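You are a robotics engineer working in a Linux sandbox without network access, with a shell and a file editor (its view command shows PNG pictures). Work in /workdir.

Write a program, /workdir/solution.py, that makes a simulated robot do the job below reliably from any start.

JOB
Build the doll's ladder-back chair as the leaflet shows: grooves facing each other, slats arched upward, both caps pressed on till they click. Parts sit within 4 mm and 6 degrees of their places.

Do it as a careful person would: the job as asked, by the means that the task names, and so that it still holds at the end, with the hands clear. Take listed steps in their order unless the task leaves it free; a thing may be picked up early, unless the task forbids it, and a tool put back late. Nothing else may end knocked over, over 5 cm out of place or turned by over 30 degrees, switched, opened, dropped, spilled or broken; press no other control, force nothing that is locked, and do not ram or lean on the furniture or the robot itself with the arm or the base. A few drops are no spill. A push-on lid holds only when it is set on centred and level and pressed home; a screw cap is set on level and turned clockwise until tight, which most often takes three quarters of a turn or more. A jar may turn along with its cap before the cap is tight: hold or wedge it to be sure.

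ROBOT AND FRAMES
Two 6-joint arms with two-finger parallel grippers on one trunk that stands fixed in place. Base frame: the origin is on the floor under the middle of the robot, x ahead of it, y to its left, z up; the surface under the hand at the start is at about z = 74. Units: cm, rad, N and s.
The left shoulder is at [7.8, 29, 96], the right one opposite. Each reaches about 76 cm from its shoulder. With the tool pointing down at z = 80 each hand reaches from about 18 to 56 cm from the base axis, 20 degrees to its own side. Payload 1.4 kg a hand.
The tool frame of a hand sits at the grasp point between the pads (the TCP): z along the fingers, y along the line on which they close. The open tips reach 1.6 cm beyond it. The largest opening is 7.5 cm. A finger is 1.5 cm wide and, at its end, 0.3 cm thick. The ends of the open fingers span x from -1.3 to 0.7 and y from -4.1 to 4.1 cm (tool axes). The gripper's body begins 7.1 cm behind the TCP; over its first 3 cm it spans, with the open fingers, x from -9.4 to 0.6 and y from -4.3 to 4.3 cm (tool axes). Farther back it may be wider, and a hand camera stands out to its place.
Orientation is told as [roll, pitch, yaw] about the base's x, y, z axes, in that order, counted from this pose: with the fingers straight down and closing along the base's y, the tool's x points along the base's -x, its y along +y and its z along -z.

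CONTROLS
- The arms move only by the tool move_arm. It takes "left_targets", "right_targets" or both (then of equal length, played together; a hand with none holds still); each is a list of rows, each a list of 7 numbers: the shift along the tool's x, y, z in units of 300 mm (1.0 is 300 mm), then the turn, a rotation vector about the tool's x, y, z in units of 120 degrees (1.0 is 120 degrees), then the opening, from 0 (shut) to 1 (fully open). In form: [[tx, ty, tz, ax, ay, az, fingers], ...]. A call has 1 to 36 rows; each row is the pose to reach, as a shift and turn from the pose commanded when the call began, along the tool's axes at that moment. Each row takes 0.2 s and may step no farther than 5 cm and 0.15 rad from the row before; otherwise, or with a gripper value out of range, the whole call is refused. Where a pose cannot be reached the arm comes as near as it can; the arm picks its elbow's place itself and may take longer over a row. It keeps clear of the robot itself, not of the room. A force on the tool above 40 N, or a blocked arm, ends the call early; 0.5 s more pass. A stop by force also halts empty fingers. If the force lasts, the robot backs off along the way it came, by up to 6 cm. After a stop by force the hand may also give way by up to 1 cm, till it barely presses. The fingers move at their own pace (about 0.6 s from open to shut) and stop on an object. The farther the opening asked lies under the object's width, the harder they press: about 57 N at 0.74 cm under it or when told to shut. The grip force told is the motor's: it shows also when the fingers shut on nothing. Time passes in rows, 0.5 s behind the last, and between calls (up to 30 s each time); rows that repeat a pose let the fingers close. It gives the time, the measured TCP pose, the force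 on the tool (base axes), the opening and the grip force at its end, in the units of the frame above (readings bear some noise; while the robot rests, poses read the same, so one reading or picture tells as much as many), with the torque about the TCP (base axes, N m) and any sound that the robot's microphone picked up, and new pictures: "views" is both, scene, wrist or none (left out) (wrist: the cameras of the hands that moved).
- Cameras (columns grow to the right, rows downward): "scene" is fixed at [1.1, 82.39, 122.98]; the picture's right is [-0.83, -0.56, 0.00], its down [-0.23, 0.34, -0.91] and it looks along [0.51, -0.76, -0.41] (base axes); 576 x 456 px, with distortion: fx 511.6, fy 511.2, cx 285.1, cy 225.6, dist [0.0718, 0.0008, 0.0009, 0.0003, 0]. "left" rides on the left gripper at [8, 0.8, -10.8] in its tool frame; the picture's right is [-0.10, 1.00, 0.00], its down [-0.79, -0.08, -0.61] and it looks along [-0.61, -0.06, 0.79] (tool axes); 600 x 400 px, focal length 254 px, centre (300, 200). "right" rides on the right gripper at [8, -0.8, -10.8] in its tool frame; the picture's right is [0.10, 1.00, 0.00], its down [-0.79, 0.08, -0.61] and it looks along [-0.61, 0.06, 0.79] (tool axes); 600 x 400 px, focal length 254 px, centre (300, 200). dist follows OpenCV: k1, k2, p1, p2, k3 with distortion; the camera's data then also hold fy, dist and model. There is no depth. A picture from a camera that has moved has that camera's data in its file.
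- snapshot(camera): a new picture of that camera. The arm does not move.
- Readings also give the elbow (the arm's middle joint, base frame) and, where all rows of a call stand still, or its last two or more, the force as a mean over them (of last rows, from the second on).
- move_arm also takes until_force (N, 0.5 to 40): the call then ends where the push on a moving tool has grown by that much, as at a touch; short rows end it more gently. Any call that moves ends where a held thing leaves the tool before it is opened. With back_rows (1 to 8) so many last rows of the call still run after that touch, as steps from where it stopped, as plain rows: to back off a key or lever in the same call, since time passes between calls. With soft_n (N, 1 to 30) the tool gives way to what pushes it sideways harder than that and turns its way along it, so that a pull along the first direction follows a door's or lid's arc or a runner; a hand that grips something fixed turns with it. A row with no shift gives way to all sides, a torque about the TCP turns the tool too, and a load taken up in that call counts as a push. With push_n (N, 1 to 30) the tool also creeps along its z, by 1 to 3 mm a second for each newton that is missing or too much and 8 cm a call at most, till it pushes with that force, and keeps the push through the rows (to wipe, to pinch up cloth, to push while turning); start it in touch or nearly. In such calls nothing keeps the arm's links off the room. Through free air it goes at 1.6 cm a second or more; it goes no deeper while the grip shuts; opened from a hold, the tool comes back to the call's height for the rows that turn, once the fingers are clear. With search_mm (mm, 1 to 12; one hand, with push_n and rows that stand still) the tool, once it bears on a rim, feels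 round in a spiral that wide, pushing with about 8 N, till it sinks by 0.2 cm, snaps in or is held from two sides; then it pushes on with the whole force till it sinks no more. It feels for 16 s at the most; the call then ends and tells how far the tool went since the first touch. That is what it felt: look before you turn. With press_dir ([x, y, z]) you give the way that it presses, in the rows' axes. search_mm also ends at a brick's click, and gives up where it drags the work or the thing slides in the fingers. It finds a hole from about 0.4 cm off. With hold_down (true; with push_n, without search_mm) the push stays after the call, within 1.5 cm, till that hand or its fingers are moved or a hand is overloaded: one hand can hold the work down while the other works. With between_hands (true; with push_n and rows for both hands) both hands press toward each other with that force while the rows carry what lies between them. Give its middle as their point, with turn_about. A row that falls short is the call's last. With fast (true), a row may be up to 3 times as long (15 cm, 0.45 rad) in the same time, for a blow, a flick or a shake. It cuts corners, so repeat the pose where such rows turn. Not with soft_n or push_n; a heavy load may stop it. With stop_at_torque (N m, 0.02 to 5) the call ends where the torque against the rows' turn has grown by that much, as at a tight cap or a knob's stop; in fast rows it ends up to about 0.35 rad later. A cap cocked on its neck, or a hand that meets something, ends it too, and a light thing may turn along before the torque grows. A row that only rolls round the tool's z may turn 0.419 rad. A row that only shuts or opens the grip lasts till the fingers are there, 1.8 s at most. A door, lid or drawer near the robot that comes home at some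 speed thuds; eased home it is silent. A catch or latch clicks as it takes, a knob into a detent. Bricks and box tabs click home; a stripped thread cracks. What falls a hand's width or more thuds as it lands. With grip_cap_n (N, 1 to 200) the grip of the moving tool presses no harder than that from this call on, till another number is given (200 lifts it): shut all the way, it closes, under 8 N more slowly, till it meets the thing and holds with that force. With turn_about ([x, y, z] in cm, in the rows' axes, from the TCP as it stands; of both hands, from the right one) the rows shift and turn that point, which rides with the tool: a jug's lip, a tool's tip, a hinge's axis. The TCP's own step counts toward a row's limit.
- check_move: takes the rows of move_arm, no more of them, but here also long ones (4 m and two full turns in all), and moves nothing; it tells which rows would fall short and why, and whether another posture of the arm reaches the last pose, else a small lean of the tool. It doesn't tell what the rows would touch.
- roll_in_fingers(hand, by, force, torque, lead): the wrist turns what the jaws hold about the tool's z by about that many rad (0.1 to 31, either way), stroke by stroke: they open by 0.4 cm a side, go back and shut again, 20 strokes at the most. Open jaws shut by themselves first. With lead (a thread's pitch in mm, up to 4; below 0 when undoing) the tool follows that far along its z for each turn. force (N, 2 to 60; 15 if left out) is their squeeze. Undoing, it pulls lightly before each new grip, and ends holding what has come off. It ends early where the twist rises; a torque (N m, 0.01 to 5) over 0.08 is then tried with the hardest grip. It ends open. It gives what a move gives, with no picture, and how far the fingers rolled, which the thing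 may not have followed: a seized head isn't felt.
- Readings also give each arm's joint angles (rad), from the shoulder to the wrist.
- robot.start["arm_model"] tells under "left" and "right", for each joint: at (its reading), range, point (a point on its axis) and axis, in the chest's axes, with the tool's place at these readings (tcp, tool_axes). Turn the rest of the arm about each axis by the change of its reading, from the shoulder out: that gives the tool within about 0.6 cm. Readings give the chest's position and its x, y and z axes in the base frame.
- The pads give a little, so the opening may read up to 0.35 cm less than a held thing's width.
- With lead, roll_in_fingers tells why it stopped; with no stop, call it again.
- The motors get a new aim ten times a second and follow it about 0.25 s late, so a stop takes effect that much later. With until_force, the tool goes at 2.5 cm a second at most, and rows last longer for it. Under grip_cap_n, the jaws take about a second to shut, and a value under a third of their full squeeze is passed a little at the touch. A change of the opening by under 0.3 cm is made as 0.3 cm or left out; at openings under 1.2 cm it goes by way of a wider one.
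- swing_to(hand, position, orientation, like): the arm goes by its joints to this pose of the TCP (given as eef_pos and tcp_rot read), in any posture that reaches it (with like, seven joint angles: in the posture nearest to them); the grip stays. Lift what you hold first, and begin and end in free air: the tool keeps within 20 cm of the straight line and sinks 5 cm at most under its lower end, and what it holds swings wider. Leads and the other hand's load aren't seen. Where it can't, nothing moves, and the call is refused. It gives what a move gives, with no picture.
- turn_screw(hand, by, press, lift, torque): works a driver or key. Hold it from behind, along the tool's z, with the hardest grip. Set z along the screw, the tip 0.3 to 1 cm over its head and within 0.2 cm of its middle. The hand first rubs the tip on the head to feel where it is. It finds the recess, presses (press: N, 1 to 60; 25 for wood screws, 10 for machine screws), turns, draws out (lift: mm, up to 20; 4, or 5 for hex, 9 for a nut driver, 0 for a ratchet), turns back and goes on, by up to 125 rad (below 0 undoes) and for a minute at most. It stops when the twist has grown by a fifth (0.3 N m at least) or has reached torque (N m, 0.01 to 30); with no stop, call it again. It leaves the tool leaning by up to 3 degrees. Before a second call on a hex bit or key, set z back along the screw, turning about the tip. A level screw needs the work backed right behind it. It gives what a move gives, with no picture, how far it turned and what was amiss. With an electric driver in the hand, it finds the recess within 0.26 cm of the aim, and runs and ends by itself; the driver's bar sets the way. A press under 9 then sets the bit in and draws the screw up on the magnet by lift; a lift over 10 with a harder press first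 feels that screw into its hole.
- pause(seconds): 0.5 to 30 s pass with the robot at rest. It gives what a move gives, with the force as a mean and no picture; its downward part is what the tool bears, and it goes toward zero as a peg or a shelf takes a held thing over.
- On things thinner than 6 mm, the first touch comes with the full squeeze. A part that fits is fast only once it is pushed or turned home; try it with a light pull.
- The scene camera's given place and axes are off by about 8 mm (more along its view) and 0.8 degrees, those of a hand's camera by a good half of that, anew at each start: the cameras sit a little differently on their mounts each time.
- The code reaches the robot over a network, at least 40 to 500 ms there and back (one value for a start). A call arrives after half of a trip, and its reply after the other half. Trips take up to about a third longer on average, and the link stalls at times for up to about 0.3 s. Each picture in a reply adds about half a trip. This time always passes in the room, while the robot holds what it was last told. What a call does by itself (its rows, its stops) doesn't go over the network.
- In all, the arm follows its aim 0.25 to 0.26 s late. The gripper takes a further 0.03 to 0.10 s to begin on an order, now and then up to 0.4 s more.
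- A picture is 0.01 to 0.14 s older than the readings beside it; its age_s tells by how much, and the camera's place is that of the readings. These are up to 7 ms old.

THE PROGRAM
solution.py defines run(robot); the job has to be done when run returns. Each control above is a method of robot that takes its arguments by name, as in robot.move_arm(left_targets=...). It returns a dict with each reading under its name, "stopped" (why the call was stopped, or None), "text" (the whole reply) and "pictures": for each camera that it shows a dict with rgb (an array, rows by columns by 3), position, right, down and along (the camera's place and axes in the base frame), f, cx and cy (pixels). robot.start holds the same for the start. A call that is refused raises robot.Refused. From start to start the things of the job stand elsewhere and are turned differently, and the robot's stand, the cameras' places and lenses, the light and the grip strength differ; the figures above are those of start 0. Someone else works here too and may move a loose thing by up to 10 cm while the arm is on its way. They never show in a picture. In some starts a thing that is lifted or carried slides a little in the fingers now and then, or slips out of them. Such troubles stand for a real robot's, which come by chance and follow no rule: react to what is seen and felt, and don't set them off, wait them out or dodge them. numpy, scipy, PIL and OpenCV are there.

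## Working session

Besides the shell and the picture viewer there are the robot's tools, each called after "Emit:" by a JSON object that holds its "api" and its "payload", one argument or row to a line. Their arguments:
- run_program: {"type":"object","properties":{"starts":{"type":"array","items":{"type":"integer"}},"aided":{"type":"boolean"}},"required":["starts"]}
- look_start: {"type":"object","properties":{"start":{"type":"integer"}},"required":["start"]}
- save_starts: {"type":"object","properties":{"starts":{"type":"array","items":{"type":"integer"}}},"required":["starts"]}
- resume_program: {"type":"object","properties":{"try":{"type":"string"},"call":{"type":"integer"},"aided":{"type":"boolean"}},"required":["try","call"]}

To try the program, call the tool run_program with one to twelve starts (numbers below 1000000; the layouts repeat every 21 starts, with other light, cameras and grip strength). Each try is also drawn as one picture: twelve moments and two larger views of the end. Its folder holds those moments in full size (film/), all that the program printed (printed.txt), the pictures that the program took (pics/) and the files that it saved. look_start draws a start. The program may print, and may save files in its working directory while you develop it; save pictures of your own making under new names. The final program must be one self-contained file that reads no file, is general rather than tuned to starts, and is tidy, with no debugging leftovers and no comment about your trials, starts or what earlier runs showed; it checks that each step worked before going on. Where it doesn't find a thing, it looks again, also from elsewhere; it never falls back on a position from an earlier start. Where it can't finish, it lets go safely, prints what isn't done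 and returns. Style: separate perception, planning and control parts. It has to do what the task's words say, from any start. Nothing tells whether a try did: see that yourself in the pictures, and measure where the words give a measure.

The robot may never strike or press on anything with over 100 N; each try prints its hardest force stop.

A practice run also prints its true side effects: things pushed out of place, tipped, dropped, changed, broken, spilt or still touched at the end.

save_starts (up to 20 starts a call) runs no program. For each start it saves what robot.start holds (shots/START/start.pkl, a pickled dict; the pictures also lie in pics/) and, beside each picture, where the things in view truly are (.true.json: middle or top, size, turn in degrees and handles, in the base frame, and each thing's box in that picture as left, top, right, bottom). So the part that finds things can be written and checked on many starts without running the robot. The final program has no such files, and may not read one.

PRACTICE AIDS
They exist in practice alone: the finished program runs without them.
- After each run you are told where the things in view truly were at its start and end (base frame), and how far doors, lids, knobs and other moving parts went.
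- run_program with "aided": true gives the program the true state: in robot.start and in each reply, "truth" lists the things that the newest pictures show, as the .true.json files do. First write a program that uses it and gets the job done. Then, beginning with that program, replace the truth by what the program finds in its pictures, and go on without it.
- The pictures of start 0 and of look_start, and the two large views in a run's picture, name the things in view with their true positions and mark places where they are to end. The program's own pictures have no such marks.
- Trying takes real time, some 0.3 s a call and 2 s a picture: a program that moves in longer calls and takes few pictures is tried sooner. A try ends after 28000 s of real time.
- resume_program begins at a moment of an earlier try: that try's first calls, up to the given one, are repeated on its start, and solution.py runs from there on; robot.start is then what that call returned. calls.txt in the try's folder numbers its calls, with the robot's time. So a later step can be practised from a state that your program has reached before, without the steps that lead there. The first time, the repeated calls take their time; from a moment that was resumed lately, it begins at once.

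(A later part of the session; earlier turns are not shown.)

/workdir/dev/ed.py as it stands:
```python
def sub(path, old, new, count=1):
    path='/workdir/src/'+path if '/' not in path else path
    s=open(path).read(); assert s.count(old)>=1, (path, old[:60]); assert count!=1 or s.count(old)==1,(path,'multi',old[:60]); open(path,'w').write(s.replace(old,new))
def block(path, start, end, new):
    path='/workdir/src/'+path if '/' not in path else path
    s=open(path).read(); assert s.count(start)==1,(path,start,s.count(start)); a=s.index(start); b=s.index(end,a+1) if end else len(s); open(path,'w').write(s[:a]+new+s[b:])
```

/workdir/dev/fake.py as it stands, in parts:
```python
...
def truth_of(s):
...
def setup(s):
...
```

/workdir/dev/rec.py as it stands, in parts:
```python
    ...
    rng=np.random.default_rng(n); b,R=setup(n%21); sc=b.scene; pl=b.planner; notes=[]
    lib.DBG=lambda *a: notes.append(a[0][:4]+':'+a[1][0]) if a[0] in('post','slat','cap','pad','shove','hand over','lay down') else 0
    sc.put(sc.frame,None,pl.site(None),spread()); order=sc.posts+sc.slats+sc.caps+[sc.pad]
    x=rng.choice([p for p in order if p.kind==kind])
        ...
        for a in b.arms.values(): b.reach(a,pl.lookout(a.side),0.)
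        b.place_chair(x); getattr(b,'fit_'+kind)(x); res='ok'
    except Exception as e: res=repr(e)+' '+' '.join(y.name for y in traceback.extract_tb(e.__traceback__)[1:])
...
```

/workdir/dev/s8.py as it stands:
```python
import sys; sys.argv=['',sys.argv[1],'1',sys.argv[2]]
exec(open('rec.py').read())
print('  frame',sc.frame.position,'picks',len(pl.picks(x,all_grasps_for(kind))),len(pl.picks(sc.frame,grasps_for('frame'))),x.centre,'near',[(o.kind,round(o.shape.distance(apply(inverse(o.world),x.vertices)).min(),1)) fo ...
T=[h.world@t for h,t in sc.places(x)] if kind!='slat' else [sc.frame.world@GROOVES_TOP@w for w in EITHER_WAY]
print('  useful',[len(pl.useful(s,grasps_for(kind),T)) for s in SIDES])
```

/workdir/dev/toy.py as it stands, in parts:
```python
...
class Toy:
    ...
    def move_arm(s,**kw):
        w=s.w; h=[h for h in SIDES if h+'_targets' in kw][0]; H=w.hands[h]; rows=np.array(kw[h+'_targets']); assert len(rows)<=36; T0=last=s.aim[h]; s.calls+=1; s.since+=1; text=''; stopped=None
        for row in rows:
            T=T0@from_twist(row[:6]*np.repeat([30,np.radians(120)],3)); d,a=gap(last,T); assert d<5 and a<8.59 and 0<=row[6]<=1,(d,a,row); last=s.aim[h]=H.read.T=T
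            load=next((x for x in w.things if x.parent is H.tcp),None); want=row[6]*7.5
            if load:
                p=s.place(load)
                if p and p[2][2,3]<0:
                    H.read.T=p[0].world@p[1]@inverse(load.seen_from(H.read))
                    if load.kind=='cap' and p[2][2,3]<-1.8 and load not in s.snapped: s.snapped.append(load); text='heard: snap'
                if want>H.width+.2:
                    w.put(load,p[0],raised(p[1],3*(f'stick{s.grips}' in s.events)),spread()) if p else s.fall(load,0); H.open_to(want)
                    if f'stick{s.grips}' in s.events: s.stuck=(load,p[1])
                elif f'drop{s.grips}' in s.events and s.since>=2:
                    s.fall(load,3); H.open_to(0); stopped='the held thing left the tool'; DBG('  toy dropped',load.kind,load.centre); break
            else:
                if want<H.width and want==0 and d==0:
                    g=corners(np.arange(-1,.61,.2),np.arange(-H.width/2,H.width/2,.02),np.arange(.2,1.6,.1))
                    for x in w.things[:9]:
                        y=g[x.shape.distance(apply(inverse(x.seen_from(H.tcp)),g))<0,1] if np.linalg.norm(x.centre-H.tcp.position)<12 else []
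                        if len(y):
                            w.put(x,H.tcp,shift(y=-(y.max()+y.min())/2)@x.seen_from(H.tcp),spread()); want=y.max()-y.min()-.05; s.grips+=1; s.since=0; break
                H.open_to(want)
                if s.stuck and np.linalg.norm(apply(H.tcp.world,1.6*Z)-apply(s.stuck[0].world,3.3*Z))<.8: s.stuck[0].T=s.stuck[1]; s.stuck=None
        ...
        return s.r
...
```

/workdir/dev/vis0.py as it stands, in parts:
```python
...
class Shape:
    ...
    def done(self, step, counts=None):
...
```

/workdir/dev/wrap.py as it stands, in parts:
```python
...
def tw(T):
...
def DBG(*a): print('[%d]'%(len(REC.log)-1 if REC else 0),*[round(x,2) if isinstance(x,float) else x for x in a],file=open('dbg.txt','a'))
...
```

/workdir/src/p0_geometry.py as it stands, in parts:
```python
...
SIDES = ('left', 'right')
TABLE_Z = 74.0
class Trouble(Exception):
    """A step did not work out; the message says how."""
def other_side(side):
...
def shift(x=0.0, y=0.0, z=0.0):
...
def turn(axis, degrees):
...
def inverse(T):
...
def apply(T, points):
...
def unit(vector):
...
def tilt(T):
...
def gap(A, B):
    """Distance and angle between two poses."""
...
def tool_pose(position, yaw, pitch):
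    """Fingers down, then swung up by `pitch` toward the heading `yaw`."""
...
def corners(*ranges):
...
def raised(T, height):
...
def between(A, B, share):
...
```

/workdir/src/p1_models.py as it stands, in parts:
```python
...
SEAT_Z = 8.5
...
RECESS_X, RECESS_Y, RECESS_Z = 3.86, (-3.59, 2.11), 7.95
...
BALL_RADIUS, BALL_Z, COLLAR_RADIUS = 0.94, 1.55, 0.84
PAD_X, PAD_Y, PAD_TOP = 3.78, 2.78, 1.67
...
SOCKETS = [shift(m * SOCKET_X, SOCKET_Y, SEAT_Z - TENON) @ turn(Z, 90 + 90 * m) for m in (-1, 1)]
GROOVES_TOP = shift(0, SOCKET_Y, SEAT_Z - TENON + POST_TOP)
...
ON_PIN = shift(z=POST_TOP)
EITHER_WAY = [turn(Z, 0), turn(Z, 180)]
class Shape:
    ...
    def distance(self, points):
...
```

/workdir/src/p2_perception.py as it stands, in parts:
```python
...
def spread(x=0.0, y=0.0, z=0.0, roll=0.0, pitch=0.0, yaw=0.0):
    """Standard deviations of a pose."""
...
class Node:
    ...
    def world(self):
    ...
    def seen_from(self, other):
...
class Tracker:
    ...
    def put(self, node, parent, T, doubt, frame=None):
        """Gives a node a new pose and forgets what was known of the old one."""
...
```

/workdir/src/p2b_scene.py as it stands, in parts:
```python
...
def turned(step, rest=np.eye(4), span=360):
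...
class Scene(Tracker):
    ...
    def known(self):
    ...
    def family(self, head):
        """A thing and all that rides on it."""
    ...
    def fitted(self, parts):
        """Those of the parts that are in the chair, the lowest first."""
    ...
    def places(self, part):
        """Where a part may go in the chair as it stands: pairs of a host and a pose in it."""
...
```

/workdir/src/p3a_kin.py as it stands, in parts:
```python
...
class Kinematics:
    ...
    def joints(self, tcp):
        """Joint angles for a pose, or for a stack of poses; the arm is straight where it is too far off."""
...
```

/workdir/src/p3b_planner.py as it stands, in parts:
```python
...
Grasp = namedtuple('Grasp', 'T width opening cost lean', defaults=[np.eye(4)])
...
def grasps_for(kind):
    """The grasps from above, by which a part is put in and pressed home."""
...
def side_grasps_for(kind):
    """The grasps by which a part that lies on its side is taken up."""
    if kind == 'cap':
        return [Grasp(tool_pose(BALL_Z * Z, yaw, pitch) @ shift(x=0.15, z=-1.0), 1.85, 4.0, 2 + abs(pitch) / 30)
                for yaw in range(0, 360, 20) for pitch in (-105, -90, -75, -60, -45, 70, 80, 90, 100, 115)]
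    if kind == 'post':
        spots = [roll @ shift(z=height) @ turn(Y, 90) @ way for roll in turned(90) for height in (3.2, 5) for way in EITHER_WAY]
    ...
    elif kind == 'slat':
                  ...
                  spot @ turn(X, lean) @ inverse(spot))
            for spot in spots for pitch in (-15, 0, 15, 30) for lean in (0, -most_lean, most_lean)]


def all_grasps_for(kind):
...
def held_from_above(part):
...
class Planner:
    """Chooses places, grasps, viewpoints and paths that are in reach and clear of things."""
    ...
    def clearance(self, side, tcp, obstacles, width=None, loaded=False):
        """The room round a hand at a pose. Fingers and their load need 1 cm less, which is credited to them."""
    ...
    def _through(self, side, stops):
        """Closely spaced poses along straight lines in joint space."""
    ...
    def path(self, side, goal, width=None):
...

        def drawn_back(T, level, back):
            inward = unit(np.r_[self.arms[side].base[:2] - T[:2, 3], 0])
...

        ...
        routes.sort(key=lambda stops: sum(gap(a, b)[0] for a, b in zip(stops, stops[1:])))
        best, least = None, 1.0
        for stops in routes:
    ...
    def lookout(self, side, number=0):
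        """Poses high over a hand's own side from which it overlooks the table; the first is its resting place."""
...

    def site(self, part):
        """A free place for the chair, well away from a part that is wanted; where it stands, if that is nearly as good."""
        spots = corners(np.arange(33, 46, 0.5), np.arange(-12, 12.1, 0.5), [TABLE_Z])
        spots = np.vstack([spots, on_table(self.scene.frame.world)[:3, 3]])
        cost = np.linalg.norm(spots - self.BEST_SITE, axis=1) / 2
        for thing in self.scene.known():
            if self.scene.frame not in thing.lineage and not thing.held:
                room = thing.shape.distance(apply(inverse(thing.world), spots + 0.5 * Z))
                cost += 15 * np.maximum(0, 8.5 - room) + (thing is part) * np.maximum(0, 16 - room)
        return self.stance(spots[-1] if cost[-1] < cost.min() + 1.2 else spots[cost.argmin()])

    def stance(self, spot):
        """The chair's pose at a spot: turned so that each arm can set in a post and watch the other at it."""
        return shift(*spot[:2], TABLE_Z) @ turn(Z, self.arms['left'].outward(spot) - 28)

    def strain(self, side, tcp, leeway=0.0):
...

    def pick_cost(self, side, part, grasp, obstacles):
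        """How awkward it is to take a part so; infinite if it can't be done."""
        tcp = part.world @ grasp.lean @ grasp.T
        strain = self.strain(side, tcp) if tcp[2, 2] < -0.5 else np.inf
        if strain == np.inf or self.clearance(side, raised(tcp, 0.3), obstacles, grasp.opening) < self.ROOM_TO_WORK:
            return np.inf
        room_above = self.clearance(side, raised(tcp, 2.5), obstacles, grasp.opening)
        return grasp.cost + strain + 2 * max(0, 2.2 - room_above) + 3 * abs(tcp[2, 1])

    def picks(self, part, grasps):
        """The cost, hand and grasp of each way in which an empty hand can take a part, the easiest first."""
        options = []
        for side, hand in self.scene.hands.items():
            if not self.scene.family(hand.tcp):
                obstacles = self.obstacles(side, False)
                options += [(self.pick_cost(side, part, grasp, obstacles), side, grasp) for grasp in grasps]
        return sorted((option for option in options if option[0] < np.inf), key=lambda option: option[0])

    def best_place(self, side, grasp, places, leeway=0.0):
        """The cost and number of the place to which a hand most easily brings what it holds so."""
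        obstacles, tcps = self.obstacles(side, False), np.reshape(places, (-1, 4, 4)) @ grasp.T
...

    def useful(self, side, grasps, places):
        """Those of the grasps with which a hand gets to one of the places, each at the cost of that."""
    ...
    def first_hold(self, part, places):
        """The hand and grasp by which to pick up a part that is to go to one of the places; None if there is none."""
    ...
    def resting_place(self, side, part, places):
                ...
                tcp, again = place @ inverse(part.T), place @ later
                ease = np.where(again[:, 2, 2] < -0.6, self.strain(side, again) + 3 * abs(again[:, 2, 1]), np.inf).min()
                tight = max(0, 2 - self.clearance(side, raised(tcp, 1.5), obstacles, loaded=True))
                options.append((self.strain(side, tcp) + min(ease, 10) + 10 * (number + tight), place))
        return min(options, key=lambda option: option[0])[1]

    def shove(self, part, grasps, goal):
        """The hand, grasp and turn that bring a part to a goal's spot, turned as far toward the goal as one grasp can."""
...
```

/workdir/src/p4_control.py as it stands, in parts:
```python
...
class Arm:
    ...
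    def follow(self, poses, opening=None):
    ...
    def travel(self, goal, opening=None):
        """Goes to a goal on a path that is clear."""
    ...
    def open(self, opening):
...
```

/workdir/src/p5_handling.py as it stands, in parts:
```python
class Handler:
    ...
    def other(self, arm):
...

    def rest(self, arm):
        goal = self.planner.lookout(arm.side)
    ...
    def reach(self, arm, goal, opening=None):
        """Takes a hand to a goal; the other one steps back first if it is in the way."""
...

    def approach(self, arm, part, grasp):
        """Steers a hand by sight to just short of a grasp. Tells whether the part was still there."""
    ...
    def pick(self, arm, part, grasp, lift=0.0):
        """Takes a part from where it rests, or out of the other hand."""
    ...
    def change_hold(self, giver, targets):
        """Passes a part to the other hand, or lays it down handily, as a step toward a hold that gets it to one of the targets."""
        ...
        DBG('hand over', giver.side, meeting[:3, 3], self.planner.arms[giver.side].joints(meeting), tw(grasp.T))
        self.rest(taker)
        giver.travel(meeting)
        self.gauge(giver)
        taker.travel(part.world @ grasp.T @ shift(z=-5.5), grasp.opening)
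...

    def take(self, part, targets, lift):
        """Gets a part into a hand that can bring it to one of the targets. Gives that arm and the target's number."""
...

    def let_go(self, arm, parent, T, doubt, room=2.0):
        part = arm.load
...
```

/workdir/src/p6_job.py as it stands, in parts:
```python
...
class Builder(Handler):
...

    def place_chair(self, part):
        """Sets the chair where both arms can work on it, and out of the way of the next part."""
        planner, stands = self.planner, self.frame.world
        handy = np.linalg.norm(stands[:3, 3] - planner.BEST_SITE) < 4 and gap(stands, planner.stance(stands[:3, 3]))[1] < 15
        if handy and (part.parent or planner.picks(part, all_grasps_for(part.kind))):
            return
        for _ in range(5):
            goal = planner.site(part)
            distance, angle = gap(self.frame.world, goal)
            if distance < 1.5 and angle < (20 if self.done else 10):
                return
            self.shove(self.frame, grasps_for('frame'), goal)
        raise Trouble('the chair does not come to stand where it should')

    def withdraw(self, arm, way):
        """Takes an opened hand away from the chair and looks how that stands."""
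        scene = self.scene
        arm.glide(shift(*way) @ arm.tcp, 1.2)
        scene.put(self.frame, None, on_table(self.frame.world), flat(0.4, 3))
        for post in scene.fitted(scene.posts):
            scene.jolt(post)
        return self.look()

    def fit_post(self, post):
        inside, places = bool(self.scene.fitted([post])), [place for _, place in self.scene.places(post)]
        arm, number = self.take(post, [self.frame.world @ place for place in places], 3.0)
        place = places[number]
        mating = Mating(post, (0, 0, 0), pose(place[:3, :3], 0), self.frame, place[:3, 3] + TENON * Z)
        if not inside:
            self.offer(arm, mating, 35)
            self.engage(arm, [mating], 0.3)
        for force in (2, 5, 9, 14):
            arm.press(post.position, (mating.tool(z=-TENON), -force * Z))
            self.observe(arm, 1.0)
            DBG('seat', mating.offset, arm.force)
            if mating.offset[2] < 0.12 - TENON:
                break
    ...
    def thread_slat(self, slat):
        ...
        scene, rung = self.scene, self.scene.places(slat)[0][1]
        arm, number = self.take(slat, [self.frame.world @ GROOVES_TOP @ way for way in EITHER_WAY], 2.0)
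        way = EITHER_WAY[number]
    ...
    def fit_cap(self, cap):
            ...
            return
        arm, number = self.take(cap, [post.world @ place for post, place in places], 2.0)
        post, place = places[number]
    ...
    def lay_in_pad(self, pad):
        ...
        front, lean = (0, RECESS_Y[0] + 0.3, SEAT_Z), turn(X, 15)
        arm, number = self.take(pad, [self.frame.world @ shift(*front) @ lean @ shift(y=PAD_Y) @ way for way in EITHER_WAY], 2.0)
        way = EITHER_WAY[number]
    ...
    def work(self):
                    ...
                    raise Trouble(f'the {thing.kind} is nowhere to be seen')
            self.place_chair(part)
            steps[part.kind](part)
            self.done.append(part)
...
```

```bash
cd /workdir/dev && export OMP_NUM_THREADS=1 OPENBLAS_NUM_THREADS=1; cat > s9.py <<'EOF'
from fake import *
import lib
lib.DBG=lambda *a:0
b,R=setup(0); sc=b.scene; pl=b.planner
for a in b.arms.values(): b.reach(a,pl.lookout(a.side),0.)
for t in sc.things[1:]: t.known=False
for p,s in zip(sc.posts,SOCKETS): sc.put(p,sc.frame,s,spread())
print('y:',list(range(-15,16,5)))
for x in range(31,48,2):
    row=[]
    for y in range(-15,16,5):
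        sc.put(sc.frame,None,pl.stance(np.array([x,y,74.])),spread()); F=sc.frame.world; c=''
        for kind,T in (('slat',[F@GROOVES_TOP@w for w in EITHER_WAY]),('pad',[F@shift(0,RECESS_Y[0]+.3,SEAT_Z)@turn(X,15)@shift(y=PAD_Y)@w for w in EITHER_WAY])):
            c+=kind[0]+''.join('%d'%min(9,len(pl.useful(s,[g for g in grasps_for(kind) if tilt(g.lean)<1],T))//2) for s in SIDES)
        c+='c'+''.join('%d'%len(pl.useful(s,grasps_for('cap')[:5],[p.world@t for t in turned(20,ON_PIN)])) for s in SIDES for p in sc.posts)
        row.append(c)
    print(x,*row,flush=True)
for s in range(21):
    th=truth_of(s); print(s,[(t['name'][:5],*np.round(t['centre'][:2]).astype(int).tolist(),int(t['yaw'])) for t in th if 'board' in t['name'] or 'frame' in t['name']])
EOF
python s9.py; cat ../tmp/o0.txt
```

```text
y: [-15, -10, -5, 0, 5, 10, 15]
31 s15p14c2145 s24p24c3245 s44p44c4344 s43p44c4334 s52p43c4434 s50p42c5423 s50p43c5412
33 s14p14c2145 s24p24c3244 s33p34c4244 s43p44c4334 s51p44c4423 s50p44c5422 s50p44c5411
35 s03p14c2144 s23p24c3144 s32p34c3244 s42p44c4334 s40p44c4323 s50p44c4412 s50p44c5411
37 s00p14c2044 s12p24c2144 s21p34c3234 s40p34c4333 s40p44c4323 s50p44c4412 s50p44c5401
39 s00p14c1044 s10p24c2144 s20p24c3234 s30p34c4223 s40p44c4322 s40p44c4311 s50p44c4401
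41 s00p04c1044 s00p14c2134 s20p24c3133 s30p34c3223 s40p44c4312 s40p44c4311 s40p43c4400
43 s00p04c1034 s00p14c2033 s10p24c2123 s20p34c3222 s30p34c4212 s40p44c4311 s40p40c4300
45 s00p04c1033 s00p14c1033 s10p14c2122 s20p24c3122 s30p34c3211 s30p34c4201 s40p40c4300
47 s00p04c0033 s00p04c1022 s00p14c2022 s10p24c2112 s20p24c3211 s30p30c3200 s30p30c4200
0 [('doll ', 51, 10, 40), ('parts', 45, -23, -103), ('parts', 47, 41, -94)]
1 [('doll ', 56, -8, 169), ('parts', 48, -34, -97), ('parts', 52, 25, -78)]
2 [('doll ', 55, -4, -132), ('parts', 51, -28, -94), ('parts', 49, 31, -85)]
3 [('doll ', 57, 5, 105), ('parts', 48, -20, -94), ('parts', 45, 36, -81)]
4 [('doll ', 51, 9, -10), ('parts', 44, 40, -74), ('parts', 46, -21, -88)]
5 [('doll ', 53, -3, 23), ('parts', 47, 33, -90), ('parts', 47, -26, -89)]
6 [('doll ', 55, 12, -96), ('parts', 46, -19, -88), ('parts', 46, 38, -90)]
7 [('doll ', 50, -8, 87), ('parts', 46, -31, -104), ('parts', 46, 27, -91)]
8 [('doll ', 55, 1, -72), ('parts', 45, -27, -89), ('parts', 45, 33, -94)]
9 [('doll ', 51, -7, -100), ('parts', 47, -30, -99), ('parts', 46, 28, -86)]
10 [('doll ', 54, 3, 104), ('parts', 52, -36, -103), ('parts', 49, 25, -84)]
11 [('doll ', 53, -4, -35), ('parts', 44, 30, -97), ('parts', 46, -29, -80)]
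12 [('doll ', 55, -1, 25), ('parts', 46, 31, -80), ('parts', 47, -30, -104)]
13 [('doll ', 53, 2, 70), ('parts', 46, -24, -85), ('parts', 47, 35, -87)]
14 [('doll ', 54, 0, 53), ('parts', 48, -33, -87), ('parts', 46, 30, -98)]
15 [('doll ', 50, 1, -86), ('parts', 42, -24, -89), ('parts', 40, 40, -96)]
16 [('doll ', 54, 8, -61), ('parts', 42, 42, -85), ('parts', 48, -18, -75)]
17 [('doll ', 54, 2, -146), ('parts', 46, 37, -74), ('parts', 47, -26, -81)]
18 [('doll ', 54, 10, -151), ('parts', 49, -24, -100), ('parts', 53, 33, -80)]
19 [('doll ', 51, -2, -15), ('parts', 42, -31, -88), ('parts', 43, 26, -82)]
20 [('doll ', 50, 10, 96), ('parts', 44, -20, -95), ('parts', 48, 37, -79)]
```

```bash
cd /workdir/dev && export OMP_NUM_THREADS=1 OPENBLAS_NUM_THREADS=1; cat > e6.py <<'EOF'
from ed import *
P='p3b_planner.py'
block(P,'    def site(self, part):','    def stance(self, spot):','''    def site(self, part):
        """The best free place for the chair that leaves a hand room to take a part."""
        frame, spots = self.scene.frame, corners(np.arange(32, 51), np.arange(-14, 15), [TABLE_Z])
        costs = np.linalg.norm(spots - self.BEST_SITE, axis=1) + np.maximum(0, -spots[:, 1]) / 2
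        for thing in self.scene.known():
            if frame not in thing.lineage and not thing.held:
                costs += 30 * np.maximum(0, 8.5 - thing.shape.distance(apply(inverse(thing.world), spots + 0.5 * Z)))
        stances = [self.stance(spot) for spot in spots[np.argsort(costs)[:300]]]
        chair = np.vstack([apply(thing.seen_from(frame), thing.shape.skin) for thing in self.scene.family(frame)])
        holds = [] if part.held or frame in part.lineage else self.picks(part, all_grasps_for(part.kind), without=frame)
        holds = holds[::1 + len(holds) // 12]
        return next((stance for stance in stances for _, side, grasp in holds
                     if self.pick_cost(side, part, grasp, (apply(stance, chair), np.full(len(chair), 1.8))) < np.inf), stances[0])

''')
block(P,'    def pick_cost(self','    def best_place(self','''    def pick_cost(self, side, part, grasp, obstacles):
        """How awkward it is to come down on a part and take it so; infinite if it can't be done."""
        tcp, rooms = part.world @ grasp.lean @ grasp.T, []
        strain = self.strain(side, tcp) if tcp[2, 2] < -0.5 else np.inf
        for height in (0.3, 2.5, 5, 8) if strain < np.inf else ():
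            rooms.append(self.clearance(side, raised(tcp, height), obstacles, grasp.opening))
            if rooms[-1] < self.ROOM_TO_WORK:
                return np.inf
        return grasp.cost + strain + sum(max(0, 2.2 - room) for room in rooms[1:]) + 3 * abs(tcp[2, 1])

    def picks(self, part, grasps, without=None):
        """The cost, hand and grasp of each way in which an empty hand can take a part, the easiest first."""
        options = []
        for side, hand in self.scene.hands.items():
            if not self.scene.family(hand.tcp):
                obstacles = self.obstacles(side, False, without)
                options += [(self.pick_cost(side, part, grasp, obstacles), side, grasp) for grasp in grasps]
        return sorted((option for option in options if option[0] < np.inf), key=lambda option: option[0])

''')
sub(P,'''        return [Grasp(tool_pose(BALL_Z * Z, yaw, pitch) @ shift(x=0.15, z=-1.0), 1.85, 4.0, 2 + abs(pitch) / 30)
                for yaw in range(0, 360, 20) for pitch in (-105, -90, -75, -60, -45, 70, 80, 90, 100, 115)]
''','''        return [Grasp(tool_pose(BALL_Z * Z, yaw, pitch) @ shift(x=0.15, z=-out), 1.85, 4.0, cost + abs(pitch) / 30)
                for yaw in range(0, 360, 20) for pitch in (-105, -90, -75, -60, -45, 70, 80, 90, 100, 115)
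                for out, cost in ((1.0, 2), (1.35, 20))]
''')
sub(P,"for pitch in (-15, 0, 15, 30) for lean","for pitch in (-15, 0, 15, 27, 37) for lean")
H='p5_handling.py'
block(H,'    def take(self, part, targets, lift):','    def let_go(self','''    def place_chair(self, part):
        """Sets the chair where both arms can work on it, and out of the way of a part that is wanted."""
        scene, planner = self.scene, self.planner
        farthest, most_askew = (7, 20) if scene.fitted(scene.posts) else (4, 12)
        for _ in range(6):
            stands = self.frame.world
            askew = gap(stands, planner.stance(stands[:3, 3]))[1] > most_askew
            near = np.linalg.norm(stands[:3, 3] - planner.BEST_SITE) < farthest
            if near and not askew and (part.held or scene.fitted([part]) or planner.picks(part, all_grasps_for(part.kind))):
                return
            goal = planner.site(part)
            if gap(stands, goal)[0] < 1.5 and not askew:
                return
            self.shove(self.frame, grasps_for('frame'), goal)
        raise Trouble('the chair does not come to stand where it should')

    def take(self, part, places, lift):
        """Gets a part into a hand that can bring it to one of some places on the chair. Gives that arm and the place's number."""
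        planner = self.planner
        for _ in range(7):
            self.place_chair(part)
            targets = [self.frame.world @ place for place in places]
            arm = next((arm for arm in self.arms.values() if arm.load is part), None)
            if arm:
                number = planner.best_place(arm.side, arm.hold, targets, 0.5)[1]
                if number is not None and (held_from_above(part) or part.kind == 'cap'):
                    return arm, number
                self.change_hold(arm, targets)
            elif choice := planner.first_hold(part, targets):
                DBG(part.kind, choice[0], tw(choice[1].T), tilt(choice[1].lean))
                self.pick(self.arms[choice[0]], part, choice[1], 0 if self.scene.fitted([part]) else lift)
            else:
                raise Trouble(f'no hand can take the {part.kind} as it lies')
        raise Trouble(f'no hand gets a good hold of the {part.kind}')

''')
J='p6_job.py'
block(J,'    def place_chair(self, part):','    def withdraw(self','')
sub(J,"self.take(post, [self.frame.world @ place for place in places], 3.0)","self.take(post, places, 3.0)")
sub(J,"self.take(slat, [self.frame.world @ GROOVES_TOP @ way for way in EITHER_WAY], 2.0)","self.take(slat, [GROOVES_TOP @ way for way in EITHER_WAY], 2.0)")
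sub(J,"self.take(cap, [post.world @ place for post, place in places], 2.0)","self.take(cap, [post.T @ place for post, place in places], 2.0)")
sub(J,"self.take(pad, [self.frame.world @ shift(*front)","self.take(pad, [shift(*front)")
sub(J,"            self.place_chair(part)\n","")
sub('/workdir/dev/rec.py',"pl.site(None)","pl.site(sc.posts[0])")
sub('/workdir/dev/rec.py',"b.place_chair(x); ","")
sub('/workdir/dev/toy.py',"np.arange(-H.width/2,H.width/2,.02)","np.arange(-H.width/2-.6,H.width/2+.6,.02)")
EOF
python e6.py; cat ../tmp/o0.txt; (timeout 570 python rec.py cap 30 > ../tmp/r1.txt 2>&1 &); timeout 280 python rec.py pad 12 > ../tmp/r2.txt; timeout 280 python rec.py slat 10 >> ../tmp/r2.txt; cat ../tmp/r1.txt ../tmp/r2.txt | cut -c1-150
```

```text
0 cap (37 -13) h149 ok 5s cap:r
1 cap (41 0) h-73 ok 12s shov:l cap:r shov:l
2 cap (40 -28) h-53 ok 3s cap:r
3 cap (43 -8) h0 ok 7s cap:r
/workdir/src/p4_control.py:82: UserWarning: Gimbal lock detected. Setting third angle to zero since it is not possible to uniquely determine all angle
  self._play(self._aims([self._joints_for(T) for T in poses + poses[-1:]]))
/workdir/src/p4_control.py:113: UserWarning: Gimbal lock detected. Setting third angle to zero since it is not possible to uniquely determine all angl
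  self._play(self._aims([self.model.joints(T) for T in way_up] + [end + k * run_up for k in (1, 0.7, 0.4, 0.2, 0.07, 0, 0)]))
/workdir/src/p4_control.py:124: UserWarning: Gimbal lock detected. Setting third angle to zero since it is not possible to uniquely determine all angl
  self._play(self._aims(joints[1:] + joints[-1:]))
/workdir/src/p4_control.py:140: UserWarning: Gimbal lock detected. Setting third angle to zero since it is not possible to uniquely determine all angl
  self._play([self.aim] * 2, [opening] * 2)
/workdir/src/p4_control.py:97: UserWarning: Gimbal lock detected. Setting third angle to zero since it is not possible to uniquely determine all angle
  self._play(self._aims(line + [end]))
4 cap (53 -11) h91 ok 2s cap:r
5 cap (42 -7) h48 ok 4s cap:r
6 cap (26 27) h0 ok 5s cap:l
7 cap (40 -6) h134 ok 8s cap:r lay :r cap:r
8 cap (33 -3) h-174 Trouble('the left hand has no free way') fit_cap take pick approach reach travel 8s cap:l
9 cap (47 27) h-120 ok 3s cap:l
10 cap (38 -29) h140 ok 6s cap:r
11 cap (41 15) h-26 ok 3s cap:l
12 cap (41 1) h128 ok 5s shov:l cap:r shov:l
13 cap (43 -4) h-109 ok 3s shov:l cap:r
14 cap (42 1) h107 Trouble('no hand gets a good hold of the cap') fit_cap take 8s shov:l cap:r lay :r cap:r lay :r cap:r lay :r cap:r
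15 cap (30 -4) h-82 Trouble('the left hand has no free way') fit_cap take pick approach reach travel 3s cap:l
16 cap (46 -2) h-172 ok 7s cap:r lay :r cap:r
17 cap (48 -12) h49 ok 2s cap:r
18 cap (43 -9) h-67 ok 4s cap:r
19 cap (39 -4) h-11 ok 4s shov:l cap:r shov:l lay :r cap:r
20 cap (39 -5) h71 ok 7s shov:l cap:r lay :r cap:r
21 cap (29 24) h-97 ok 3s cap:l
22 cap (34 -35) h86 ok 2s cap:r
23 cap (40 11) h172 ok 5s cap:l lay :l cap:l
24 cap (29 30) h-110 ok 2s cap:l
25 cap (55 -31) h70 ok 2s cap:r
26 cap (57 -22) h-28 ok 1s cap:r
27 cap (35 24) h149 ok 4s cap:l lay :l cap:l
28 cap (41 -5) h29 ok 4s shov:l cap:r
29 cap (35 -12) h0 ok 5s cap:r
0 pad (44 -6) h0 ok 29s shov:l pad:r
1 pad (45 -17) h0 ok 32s pad:r
2 pad (48 -29) h0 ok 22s pad:r
3 pad (29 -24) h0 ok 19s pad:r
4 pad (37 4) h0 ok 22s shov:l pad:l shov:r
5 pad (36 -10) h0 ok 17s pad:r
6 pad (45 -23) h0 ok 14s pad:r
7 pad (42 -18) h0 ok 19s pad:r
8 pad (38 -29) h0 ok 18s pad:r
9 pad (37 -11) h0 ok 17s pad:r
10 pad (37 -8) h0 ok 13s shov:l pad:r
11 pad (47 -32) h0 ok 19s pad:r
0 slat (41 36) h59 ok 7s slat:l hand:l hand:r
1 slat (40 2) h100 ok 9s shov:l slat:l shov:r hand:l hand:r
2 slat (39 19) h-8 ok 11s slat:l hand:l hand:r
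3 slat (38 30) h-114 ok 11s slat:l hand:l hand:r
4 slat (41 27) h14 ok 7s slat:l hand:l hand:r
5 slat (37 12) h-132 ok 3s shov:l slat:l hand:l
6 slat (36 29) h-151 ok 6s slat:l hand:l hand:r
7 slat (37 4) h44 ok 4s shov:l slat:r shov:l hand:r
8 slat (31 5) h144 ok 6s shov:l slat:r hand:r
9 slat (39 27) h-113 Trouble('the right hand has no free way') fit_slat thread_slat take change_hold travel 5s slat:l hand:l hand:r
```

```bash
cd /workdir/dev && export OMP_NUM_THREADS=1 OPENBLAS_NUM_THREADS=1; sed -i '1s/^/import warnings; warnings.simplefilter("ignore")\n/' lib.py; cat > s10.py <<'EOF'
import sys; sys.argv=['',sys.argv[1],'1',sys.argv[2]]
import lib
from lib import *
old=lib.Planner.path
def path(self,side,goal,width=None):
    r=old(self,side,goal,width)
    if r is None:
        h=self.scene.hands[side]; w=max(h.width,width or 0); s=h.tcp.world
        print('no path',side,s[:3,3],self.arms[side].joints(s),'->',goal[:3,3],self.arms[side].joints(goal),'other',self.scene.hands[other_side(side)].tcp.position)
        for both in (True,False):
            ob=self.obstacles(side,both); print('  ',np.array([self.clearance(side,T,ob,w,True) for T in [s]+self._through(side,[s,goal])]).round(1))
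            print('   up',np.array([self.clearance(side,raised(goal,z),ob,w,True) for z in range(0,20,2)]).round(1))
    return r
lib.Planner.path=path
exec(open('rec.py').read())
EOF
for a in "cap 8" "cap 15" "slat 9"; do python s10.py $a; done; cat ../tmp/o0.txt
```

```text
no path left [ 28.  26. 104.] [-0.18 -0.2   1.51 -1.54  0.02  0.07] -> [32.19 -2.56 80.09] [-1.09  0.6   1.63 -2.34  0.26 -1.96] other [ 28. -26. 104.]
   [ 4.   4.   4.   4.   4.   4.   4.   4.   4.   4.   4.   4.   4.   4.   3.4  2.3  1.5  0.7  0.4  0.3 -0.1 -0.5 -0.1  0.8  1.  -0.1 -1.1 -0.5 -0.2  0.3  0.8  1.4]
   up [1.4 1.  1.2 1.4 1.4 1.4 1.4 1.4 1.4 1.4]
   [ 4.   4.   4.   4.   4.   4.   4.   4.   4.   4.   4.   4.   4.   4.   3.4  2.3  1.5  0.7  0.4  0.3 -0.1 -0.5 -0.1  0.8  1.  -0.1 -1.1 -0.5 -0.2  0.3  0.8  1.4]
   up [1.4 1.  1.2 1.4 1.4 1.4 1.4 1.4 1.4 1.4]
no path left [ 28.  26. 104.] [-0.18 -0.2   1.51 -1.54  0.02  0.07] -> [32.19 -2.56 80.09] [-1.09  0.6   1.63 -2.34  0.26 -1.96] other [ 28. -26. 104.]
   [ 4.   4.   4.   4.   4.   4.   4.   4.   4.   4.   4.   4.   4.   4.   3.4  2.3  1.5  0.7  0.4  0.3 -0.1 -0.5 -0.1  0.8  1.  -0.1 -1.1 -0.5 -0.2  0.3  0.8  1.4]
   up [1.4 1.  1.2 1.4 1.4 1.4 1.4 1.4 1.4 1.4]
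   [ 4.   4.   4.   4.   4.   4.   4.   4.   4.   4.   4.   4.   4.   4.   3.4  2.3  1.5  0.7  0.4  0.3 -0.1 -0.5 -0.1  0.8  1.  -0.1 -1.1 -0.5 -0.2  0.3  0.8  1.4]
   up [1.4 1.  1.2 1.4 1.4 1.4 1.4 1.4 1.4 1.4]
8 cap (33 -3) h-174 Trouble('the left hand has no free way') fit_cap take pick approach reach travel 4s cap:l
no path left [ 28.  26. 104.] [-0.18 -0.19  1.5  -1.54  0.02  0.07] -> [29.49 -5.03 80.09] [-1.15  1.12  0.71 -1.63  0.4  -0.17] other [ 28. -26. 104.]
   [4.  4.  4.  4.  4.  4.  4.  4.  4.  2.6 1.6 0.2 0.7 0.5 1.7 2.6 1.6 1.2 2.8]
   up [ 2.8  2.8  1.8  0.6 -0.2 -0.4 -0.4 -0.2 -0.2  0.4]
   [4.  4.  4.  4.  4.  4.  4.  4.  4.  2.6 1.6 0.2 0.7 0.5 1.7 2.6 1.6 1.2 2.8]
   up [2.8 2.8 2.7 2.8 2.8 2.8 3.  3.5 3.5 3.2]
no path left [ 28.  26. 104.] [-0.18 -0.19  1.5  -1.54  0.02  0.07] -> [29.49 -5.03 80.09] [-1.15  1.12  0.71 -1.63  0.4  -0.17] other [ 28. -26. 104.]
   [4.  4.  4.  4.  4.  4.  4.  4.  4.  2.6 1.6 0.2 0.7 0.5 1.7 2.6 1.6 1.2 2.8]
   up [ 2.8  2.8  1.8  0.6 -0.2 -0.4 -0.4 -0.2 -0.2  0.4]
   [4.  4.  4.  4.  4.  4.  4.  4.  4.  2.6 1.6 0.2 0.7 0.5 1.7 2.6 1.6 1.2 2.8]
   up [2.8 2.8 2.7 2.8 2.8 2.8 3.  3.5 3.5 3.2]
15 cap (30 -4) h-82 Trouble('the left hand has no free way') fit_cap take pick approach reach travel 2s cap:l
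no path right [ 38.53 -20.58 107.16] [-0.2  -0.06  1.72 -2.26  1.07 -0.57] -> [40.83 24.1  89.48] [ 1.03  0.84  1.41 -3.42  0.12  1.83] other [ 28.  26. 104.]
   [ 4.   4.   4.   4.   4.   4.   4.   4.   4.   4.   4.   4.   3.8  3.5  3.1  3.1  3.2  2.2  1.1  0.6  0.1 -0.1  0.4 -0.2 -1.  -1.3 -2.2 -2.2 -1.2 -0.5  0.9  2.6  3.8]
   up [ 3.8  3.3  2.5  0.7 -0.9 -0.7 -1.3 -1.3 -1.9 -2.9]
   [ 4.   4.   4.   4.   4.   4.   4.   4.   4.   4.   4.   4.   3.8  3.5  3.1  3.1  3.2  2.2  1.1  0.6  0.1 -0.1  0.4 -0.2 -1.  -1.3 -2.2 -2.2 -1.2 -0.5  0.9  2.6  3.8]
   up [3.8 3.3 2.8 2.5 2.3 2.3 2.3 2.4 2.4 2.4]
9 slat (39 27) h-113 Trouble('the right hand has no free way') fit_slat thread_slat take change_hold travel 6s slat:l hand:l hand:r
The chair is built.
0 cpu 269 calls 175 pics 147 in chair: 8 snapped 2
```

```bash
cd /workdir/dev && export OMP_NUM_THREADS=1 OPENBLAS_NUM_THREADS=1; cat >> s8.py <<'EOF'
for s in SIDES: print('  useful side',s,[(int(tilt(g.T)),int(g.cost)) for g in pl.useful(s,side_grasps_for(kind)[:20:2],T)])
print([h.T[0,3] for h,_ in sc.places(x)][::18], x.world, x.T)
EOF
python s8.py cap 14
```

```text
14 cap (42 1) h107 Trouble('no hand gets a good hold of the cap') fit_cap take 6s shov:l cap:r lay :r cap:r lay :r cap:r lay :r cap:r
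  frame [32.  0. 74.] picks 0 3 [ 34.   -45.    78.22] near [('board', np.float64(2.5))]
  useful [72, 72]
  useful side left [(120, 8), (135, 8), (110, 6), (100, 6), (90, 7)]
  useful side right [(120, 9), (135, 8), (110, 6), (100, 6), (90, 7)]
[np.float64(-4.2), np.float64(4.2)] [[ -0.06  -0.46  -0.88  35.08]
 [  0.03  -0.89   0.46 -45.56]
 [ -1.    -0.     0.07  78.14]
 [  0.     0.     0.     1.  ]] [[ 0.26 -0.    0.97 -1.65]
 [-0.   -1.    0.   -0.  ]
 [ 0.97 -0.   -0.26  1.4 ]
 [ 0.    0.    0.    1.  ]]
```

```bash
cd /workdir/dev && export OMP_NUM_THREADS=1 OPENBLAS_NUM_THREADS=1; cat > e6.py <<'EOF'
from ed import *
P='p3b_planner.py'
sub(P,"again[:, 2, 2] < -0.6","again[:, 2, 2] < -0.85")
block(P,'        def drawn_back(T, level, back):','        best, least = None, 1.0','''        def way_out(T, level, back):
            """Stops that lead straight up to a level and, past the first, toward the shoulder too."""
            inward, height = unit(np.r_[self.arms[side].base[:2] - T[:2, 3], 0]), max(0.0, level - T[2, 3])
            return [T] + [shift(*step) @ T for step in np.linspace(min(height, 3) * Z, height * Z + back * inward, 2 + int(height / 7))]

        low, high = sorted([start[2, 3], goal[2, 3]])
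        routes = [[start, goal]] + [way_out(start, level, back) + way_out(goal, level, back)[::-1]
                                    for level in [low + 4, low + 9, *np.arange(high, 117, 4)] for back in (0, 7, 14)]
        routes.sort(key=lambda stops: sum(gap(a, b)[0] for a, b in zip(stops, stops[1:])))
''')
H='p5_handling.py'
block(H,'    def rest(self, arm):','    def approach(self','''    def rest(self, arm, lookout=0):
        goal = self.planner.lookout(arm.side, lookout)
        if gap(arm.tcp, goal)[0] > 4:
            arm.travel(goal)

    def reach(self, arm, goal, opening=None):
        """Takes a hand to a goal; the other one steps back first if it is in the way."""
        planner = self.planner
        for lookout in (0, 1):
            rooms = [planner.clearance(arm.side, T, planner.obstacles(arm.side, both), opening, True)
                     for T in (goal, between(arm.tcp, goal, 0.5)) for both in (True, False)]
            if all(shared >= min(alone, planner.ROOM_TO_PASS) for shared, alone in (rooms[:2], rooms[2:])):
                if way := planner.path(arm.side, goal, opening):
                    return arm.follow(way, opening)
            self.rest(self.other(arm), lookout)
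        return arm.travel(goal, opening)

''')
sub(H,'''        self.rest(taker)
        giver.travel(meeting)
''','''        self.rest(taker)
        self.reach(giver, meeting)
''')
EOF
python e6.py; for a in "cap 8" "cap 14" "cap 15" "slat 9"; do python s10.py $a; done;  (timeout 500 python rec.py cap 40 30 > ../tmp/r1.txt 2>&1; timeout 200 python rec.py post 12 >> ../tmp/r1.txt 2>&1 )& timeout 280 python rec.py slat 25 10 > ../tmp/r2.txt; timeout 250 python fake.py 3 10 16; cat ../tmp/r1.txt ../tmp/r2.txt | grep -c ' ok '; cat ../tmp/r1.txt ../tmp/r2.txt | grep -v ' ok '| cut -c1-150
```

```text
no path left [ 28.  26. 104.] [-0.18 -0.2   1.51 -1.54  0.02  0.07] -> [32.19 -2.56 80.09] [-1.09  0.6   1.63 -2.34  0.26 -1.96] other [ 28. -26. 104.]
   [ 4.   4.   4.   4.   4.   4.   4.   4.   4.   4.   4.   4.   4.   4.   3.4  2.3  1.5  0.7  0.4  0.3 -0.1 -0.5 -0.1  0.8  1.  -0.1 -1.1 -0.5 -0.2  0.3  0.8  1.4]
   up [1.4 1.  1.2 1.4 1.4 1.4 1.4 1.4 1.4 1.4]
   [ 4.   4.   4.   4.   4.   4.   4.   4.   4.   4.   4.   4.   4.   4.   3.4  2.3  1.5  0.7  0.4  0.3 -0.1 -0.5 -0.1  0.8  1.  -0.1 -1.1 -0.5 -0.2  0.3  0.8  1.4]
   up [1.4 1.  1.2 1.4 1.4 1.4 1.4 1.4 1.4 1.4]
no path left [ 28.  26. 104.] [-0.18 -0.2   1.51 -1.54  0.02  0.07] -> [32.19 -2.56 80.09] [-1.09  0.6   1.63 -2.34  0.26 -1.96] other [ 28. -26. 104.]
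   [ 4.   4.   4.   4.   4.   4.   4.   4.   4.   4.   4.   4.   4.   4.   3.4  2.3  1.5  0.7  0.4  0.3 -0.1 -0.5 -0.1  0.8  1.  -0.1 -1.1 -0.5 -0.2  0.3  0.8  1.4]
   up [1.4 1.  1.2 1.4 1.4 1.4 1.4 1.4 1.4 1.4]
   [ 4.   4.   4.   4.   4.   4.   4.   4.   4.   4.   4.   4.   4.   4.   3.4  2.3  1.5  0.7  0.4  0.3 -0.1 -0.5 -0.1  0.8  1.  -0.1 -1.1 -0.5 -0.2  0.3  0.8  1.4]
   up [1.4 1.  1.2 1.4 1.4 1.4 1.4 1.4 1.4 1.4]
no path left [ 28.  26. 104.] [-0.18 -0.2   1.51 -1.54  0.02  0.07] -> [32.19 -2.56 80.09] [-1.09  0.6   1.63 -2.34  0.26 -1.96] other [ 30. -38. 102.]
   [ 4.   4.   4.   4.   4.   4.   4.   4.   4.   4.   4.   4.   4.   4.   3.4  2.3  1.5  0.7  0.4  0.3 -0.1 -0.5 -0.1  0.8  1.  -0.1 -1.1 -0.5 -0.2  0.3  0.8  1.4]
   up [1.4 1.  1.2 1.4 1.4 1.4 1.4 1.4 1.4 1.4]
   [ 4.   4.   4.   4.   4.   4.   4.   4.   4.   4.   4.   4.   4.   4.   3.4  2.3  1.5  0.7  0.4  0.3 -0.1 -0.5 -0.1  0.8  1.  -0.1 -1.1 -0.5 -0.2  0.3  0.8  1.4]
   up [1.4 1.  1.2 1.4 1.4 1.4 1.4 1.4 1.4 1.4]
8 cap (33 -3) h-174 Trouble('the left hand has no free way') fit_cap take pick approach reach travel 5s cap:l
14 cap (42 1) h107 Trouble('no hand gets a good hold of the cap') fit_cap take 11s shov:l cap:r lay :r cap:r lay :r cap:r lay :r cap:r
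no path left [ 28.  26. 104.] [-0.18 -0.19  1.5  -1.54  0.02  0.07] -> [29.49 -5.03 80.09] [-1.15  1.12  0.71 -1.63  0.4  -0.17] other [ 28. -26. 104.]
   [4.  4.  4.  4.  4.  4.  4.  4.  4.  2.6 1.6 0.2 0.7 0.5 1.7 2.6 1.6 1.2 2.8]
   up [ 2.8  2.8  1.8  0.6 -0.2 -0.4 -0.4 -0.2 -0.2  0.4]
   [4.  4.  4.  4.  4.  4.  4.  4.  4.  2.6 1.6 0.2 0.7 0.5 1.7 2.6 1.6 1.2 2.8]
   up [2.8 2.8 2.7 2.8 2.8 2.8 3.  3.5 3.5 3.2]
no path left [ 28.  26. 104.] [-0.18 -0.19  1.5  -1.54  0.02  0.07] -> [29.49 -5.03 80.09] [-1.15  1.12  0.71 -1.63  0.4  -0.17] other [ 28. -26. 104.]
   [4.  4.  4.  4.  4.  4.  4.  4.  4.  2.6 1.6 0.2 0.7 0.5 1.7 2.6 1.6 1.2 2.8]
   up [ 2.8  2.8  1.8  0.6 -0.2 -0.4 -0.4 -0.2 -0.2  0.4]
   [4.  4.  4.  4.  4.  4.  4.  4.  4.  2.6 1.6 0.2 0.7 0.5 1.7 2.6 1.6 1.2 2.8]
   up [2.8 2.8 2.7 2.8 2.8 2.8 3.  3.5 3.5 3.2]
15 cap (30 -4) h-82 ok 6s cap:l
no path right [ 38.53 -20.58 107.16] [-0.2  -0.06  1.72 -2.26  1.07 -0.57] -> [40.83 24.1  89.48] [ 1.03  0.84  1.41 -3.42  0.12  1.83] other [ 28.  26. 104.]
   [ 4.   4.   4.   4.   4.   4.   4.   4.   4.   4.   4.   4.   3.8  3.5  3.1  3.1  3.2  2.2  1.1  0.6  0.1 -0.1  0.4 -0.2 -1.  -1.3 -2.2 -2.2 -1.2 -0.5  0.9  2.6  3.8]
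   up [ 3.8  3.3  2.5  0.7 -0.9 -0.7 -1.3 -1.3 -1.9 -2.9]
   [ 4.   4.   4.   4.   4.   4.   4.   4.   4.   4.   4.   4.   3.8  3.5  3.1  3.1  3.2  2.2  1.1  0.6  0.1 -0.1  0.4 -0.2 -1.  -1.3 -2.2 -2.2 -1.2 -0.5  0.9  2.6  3.8]
   up [3.8 3.3 2.8 2.5 2.3 2.3 2.3 2.4 2.4 2.4]
no path right [ 38.53 -20.58 107.16] [-0.2  -0.06  1.72 -2.26  1.07 -0.57] -> [40.83 24.1  89.48] [ 1.03  0.84  1.41 -3.42  0.12  1.83] other [ 28.  26. 104.]
   [ 4.   4.   4.   4.   4.   4.   4.   4.   4.   4.   4.   4.   3.8  3.5  3.1  3.1  3.2  2.2  1.1  0.6  0.1 -0.1  0.4 -0.2 -1.  -1.3 -2.2 -2.2 -1.2 -0.5  0.9  2.6  3.8]
   up [ 3.8  3.3  2.5  0.7 -0.9 -0.7 -1.3 -1.3 -1.9 -2.9]
   [ 4.   4.   4.   4.   4.   4.   4.   4.   4.   4.   4.   4.   3.8  3.5  3.1  3.1  3.2  2.2  1.1  0.6  0.1 -0.1  0.4 -0.2 -1.  -1.3 -2.2 -2.2 -1.2 -0.5  0.9  2.6  3.8]
   up [3.8 3.3 2.8 2.5 2.3 2.3 2.3 2.4 2.4 2.4]
9 slat (39 27) h-113 ok 13s slat:l hand:l hand:r
The chair is built.
3 ok cpu 80 rows 1830 calls 185 shov:l shov:l post:r <29 -8 1.0> post:l <26 10 1.0> slat:l <23 -2 1.0> 5.8 <23 -0 1.0> slat:l <23 -2 1.0> 5.9 <23 -0 1.0> slat:l <23 -2 1.0> 3.8 <23 -0 1.0> cap:l <26 5 1.0> cap:r <26 3 1.0> pad:r <29 48 1.0> <20 -0 0.8> <26 6 1.0> <20 -0 1.0> <23 6 1.0>
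The chair is built.
10 ok cpu 72 rows 1686 calls 180 shov:l shov:l post:r <29 -9 1.0> post:l <29 -2 1.0> slat:l <23 -2 1.0> 5.8 <23 -0 1.0> slat:l <23 -2 1.0> 5.9 <23 -0 1.0> slat:l <23 -2 1.0> 3.8 <23 -0 1.0> cap:l <26 5 1.0> cap:r <26 3 1.0> pad:r <29 49 1.0> <20 -0 0.8> <26 6 1.0> <20 -0 1.0> <23 6 1.0>
The chair is built.
16 ok cpu 73 rows 1691 calls 171 shov:l post:r <29 -8 1.0> post:l <29 -2 1.0> slat:l <23 -2 1.0> 5.8 <23 -0 1.0> slat:l <23 -2 1.0> 5.9 <23 -0 1.0> slat:l <23 -2 1.0> 3.8 <23 -0 1.0> cap:l <26 5 1.0> cap:r <26 3 1.0> pad:r <29 49 1.0> <20 -0 0.8> <26 6 1.0> <20 -0 1.0> <23 6 1.0>
74
33 cap (45 -6) h-141 Trouble('no hand gets a good hold of the cap') fit_cap take 9s cap:r lay :r cap:r lay :r cap:r lay :r cap:r
12 slat (40 7) h39 Trouble('the right hand has no free way') fit_slat thread_slat take pick approach reach travel 5s shov:l slat:r
14 slat (44 15) h-73 Trouble('the right hand has no free way') fit_slat thread_slat take pick approach reach travel 4s slat:r
```

```bash
cd /workdir/dev && export OMP_NUM_THREADS=1 OPENBLAS_NUM_THREADS=1; cat > e6.py <<'EOF'
from ed import *
P='p3b_planner.py'
sub(P,'''        for height in (0.3, 2.5, 5, 8) if strain < np.inf else ():
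            rooms.append(self.clearance(side, raised(tcp, height), obstacles, grasp.opening))
            if rooms[-1] < self.ROOM_TO_WORK:
''','''        for height in (0.3, 2.5, 5, 8) if strain < np.inf else ():
            rooms.append(self.clearance(side, raised(tcp, height), obstacles, grasp.opening))
            if rooms[-1] < self.ROOM_TO_WORK + 0.1 * (height - 0.3):
''')
sub(P,"        return min(options, key=lambda option: option[0])[1]\n\n    def shove","        DBG('resting', len(later), np.array([option[0] for option in options]).round())\n        return min(options, key=lambda option: option[0])[1]\n\n    def shove")
EOF
python e6.py; for a in "cap 8" "slat 12" "slat 14"; do python s10.py $a | tail -n 6; done; sed "s/notes.append(a\[0\]\[:4\]+':'+a\[1\]\[0\]) if a\[0\] in(/print(*a) if a[0] in('resting',/" rec.py > rec2.py; python rec2.py cap 1 33
```

```text
8 cap (33 -3) h-174 ok 6s shov:l cap:l shov:r
12 slat (40 7) h39 ok 15s shov:l slat:r hand:r
14 slat (44 15) h-73 ok 9s slat:l hand:l hand:r
cap right [ -1.19   0.43   2.04 131.89 -23.26 101.2 ] 0.0
resting 234 [ 6.  6.  6.  6. inf inf inf inf inf inf inf inf inf  6.  5.  5.  5.  5.  5.  7.  5.  5.  6.  6. 15. 15. 15. 15. 15. 16. inf inf inf inf inf inf inf inf inf 16. 15. 15. 16. 15. 15. 15. 15. 15.]
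lay down right [ 36.14 -45.43  74.84]
cap right [ -0.93   0.     1.95 142.8   -0.   109.58] 0.0
resting 234 [ 5.  5.  5.  5.  5.  5.  5.  7. inf inf inf inf inf inf inf inf  7.  5.  5.  5.  5.  5.  5.  5. 15. 15. 15. 15. 15. 16. inf inf inf inf inf inf inf inf inf 16. 15. 15. 16. 15. 15. 15. 15. 15.]
lay down right [ 36.14 -45.43  74.84]
cap right [ -0.93   0.     1.95 142.8   -0.   109.58] 0.0
resting 234 [ 5.  5.  5.  5.  5.  5.  5.  7. inf inf inf inf inf inf inf inf  7.  5.  5.  5.  5.  5.  5.  5. 15. 15. 15. 15. 15. 16. inf inf inf inf inf inf inf inf inf 16. 15. 15. 16. 15. 15. 15. 15. 15.]
lay down right [ 36.14 -45.43  74.84]
cap right [ -0.93   0.     1.95 142.8   -0.   109.58] 0.0
33 cap (45 -6) h-141 Trouble('no hand gets a good hold of the cap') fit_cap take 9s
```

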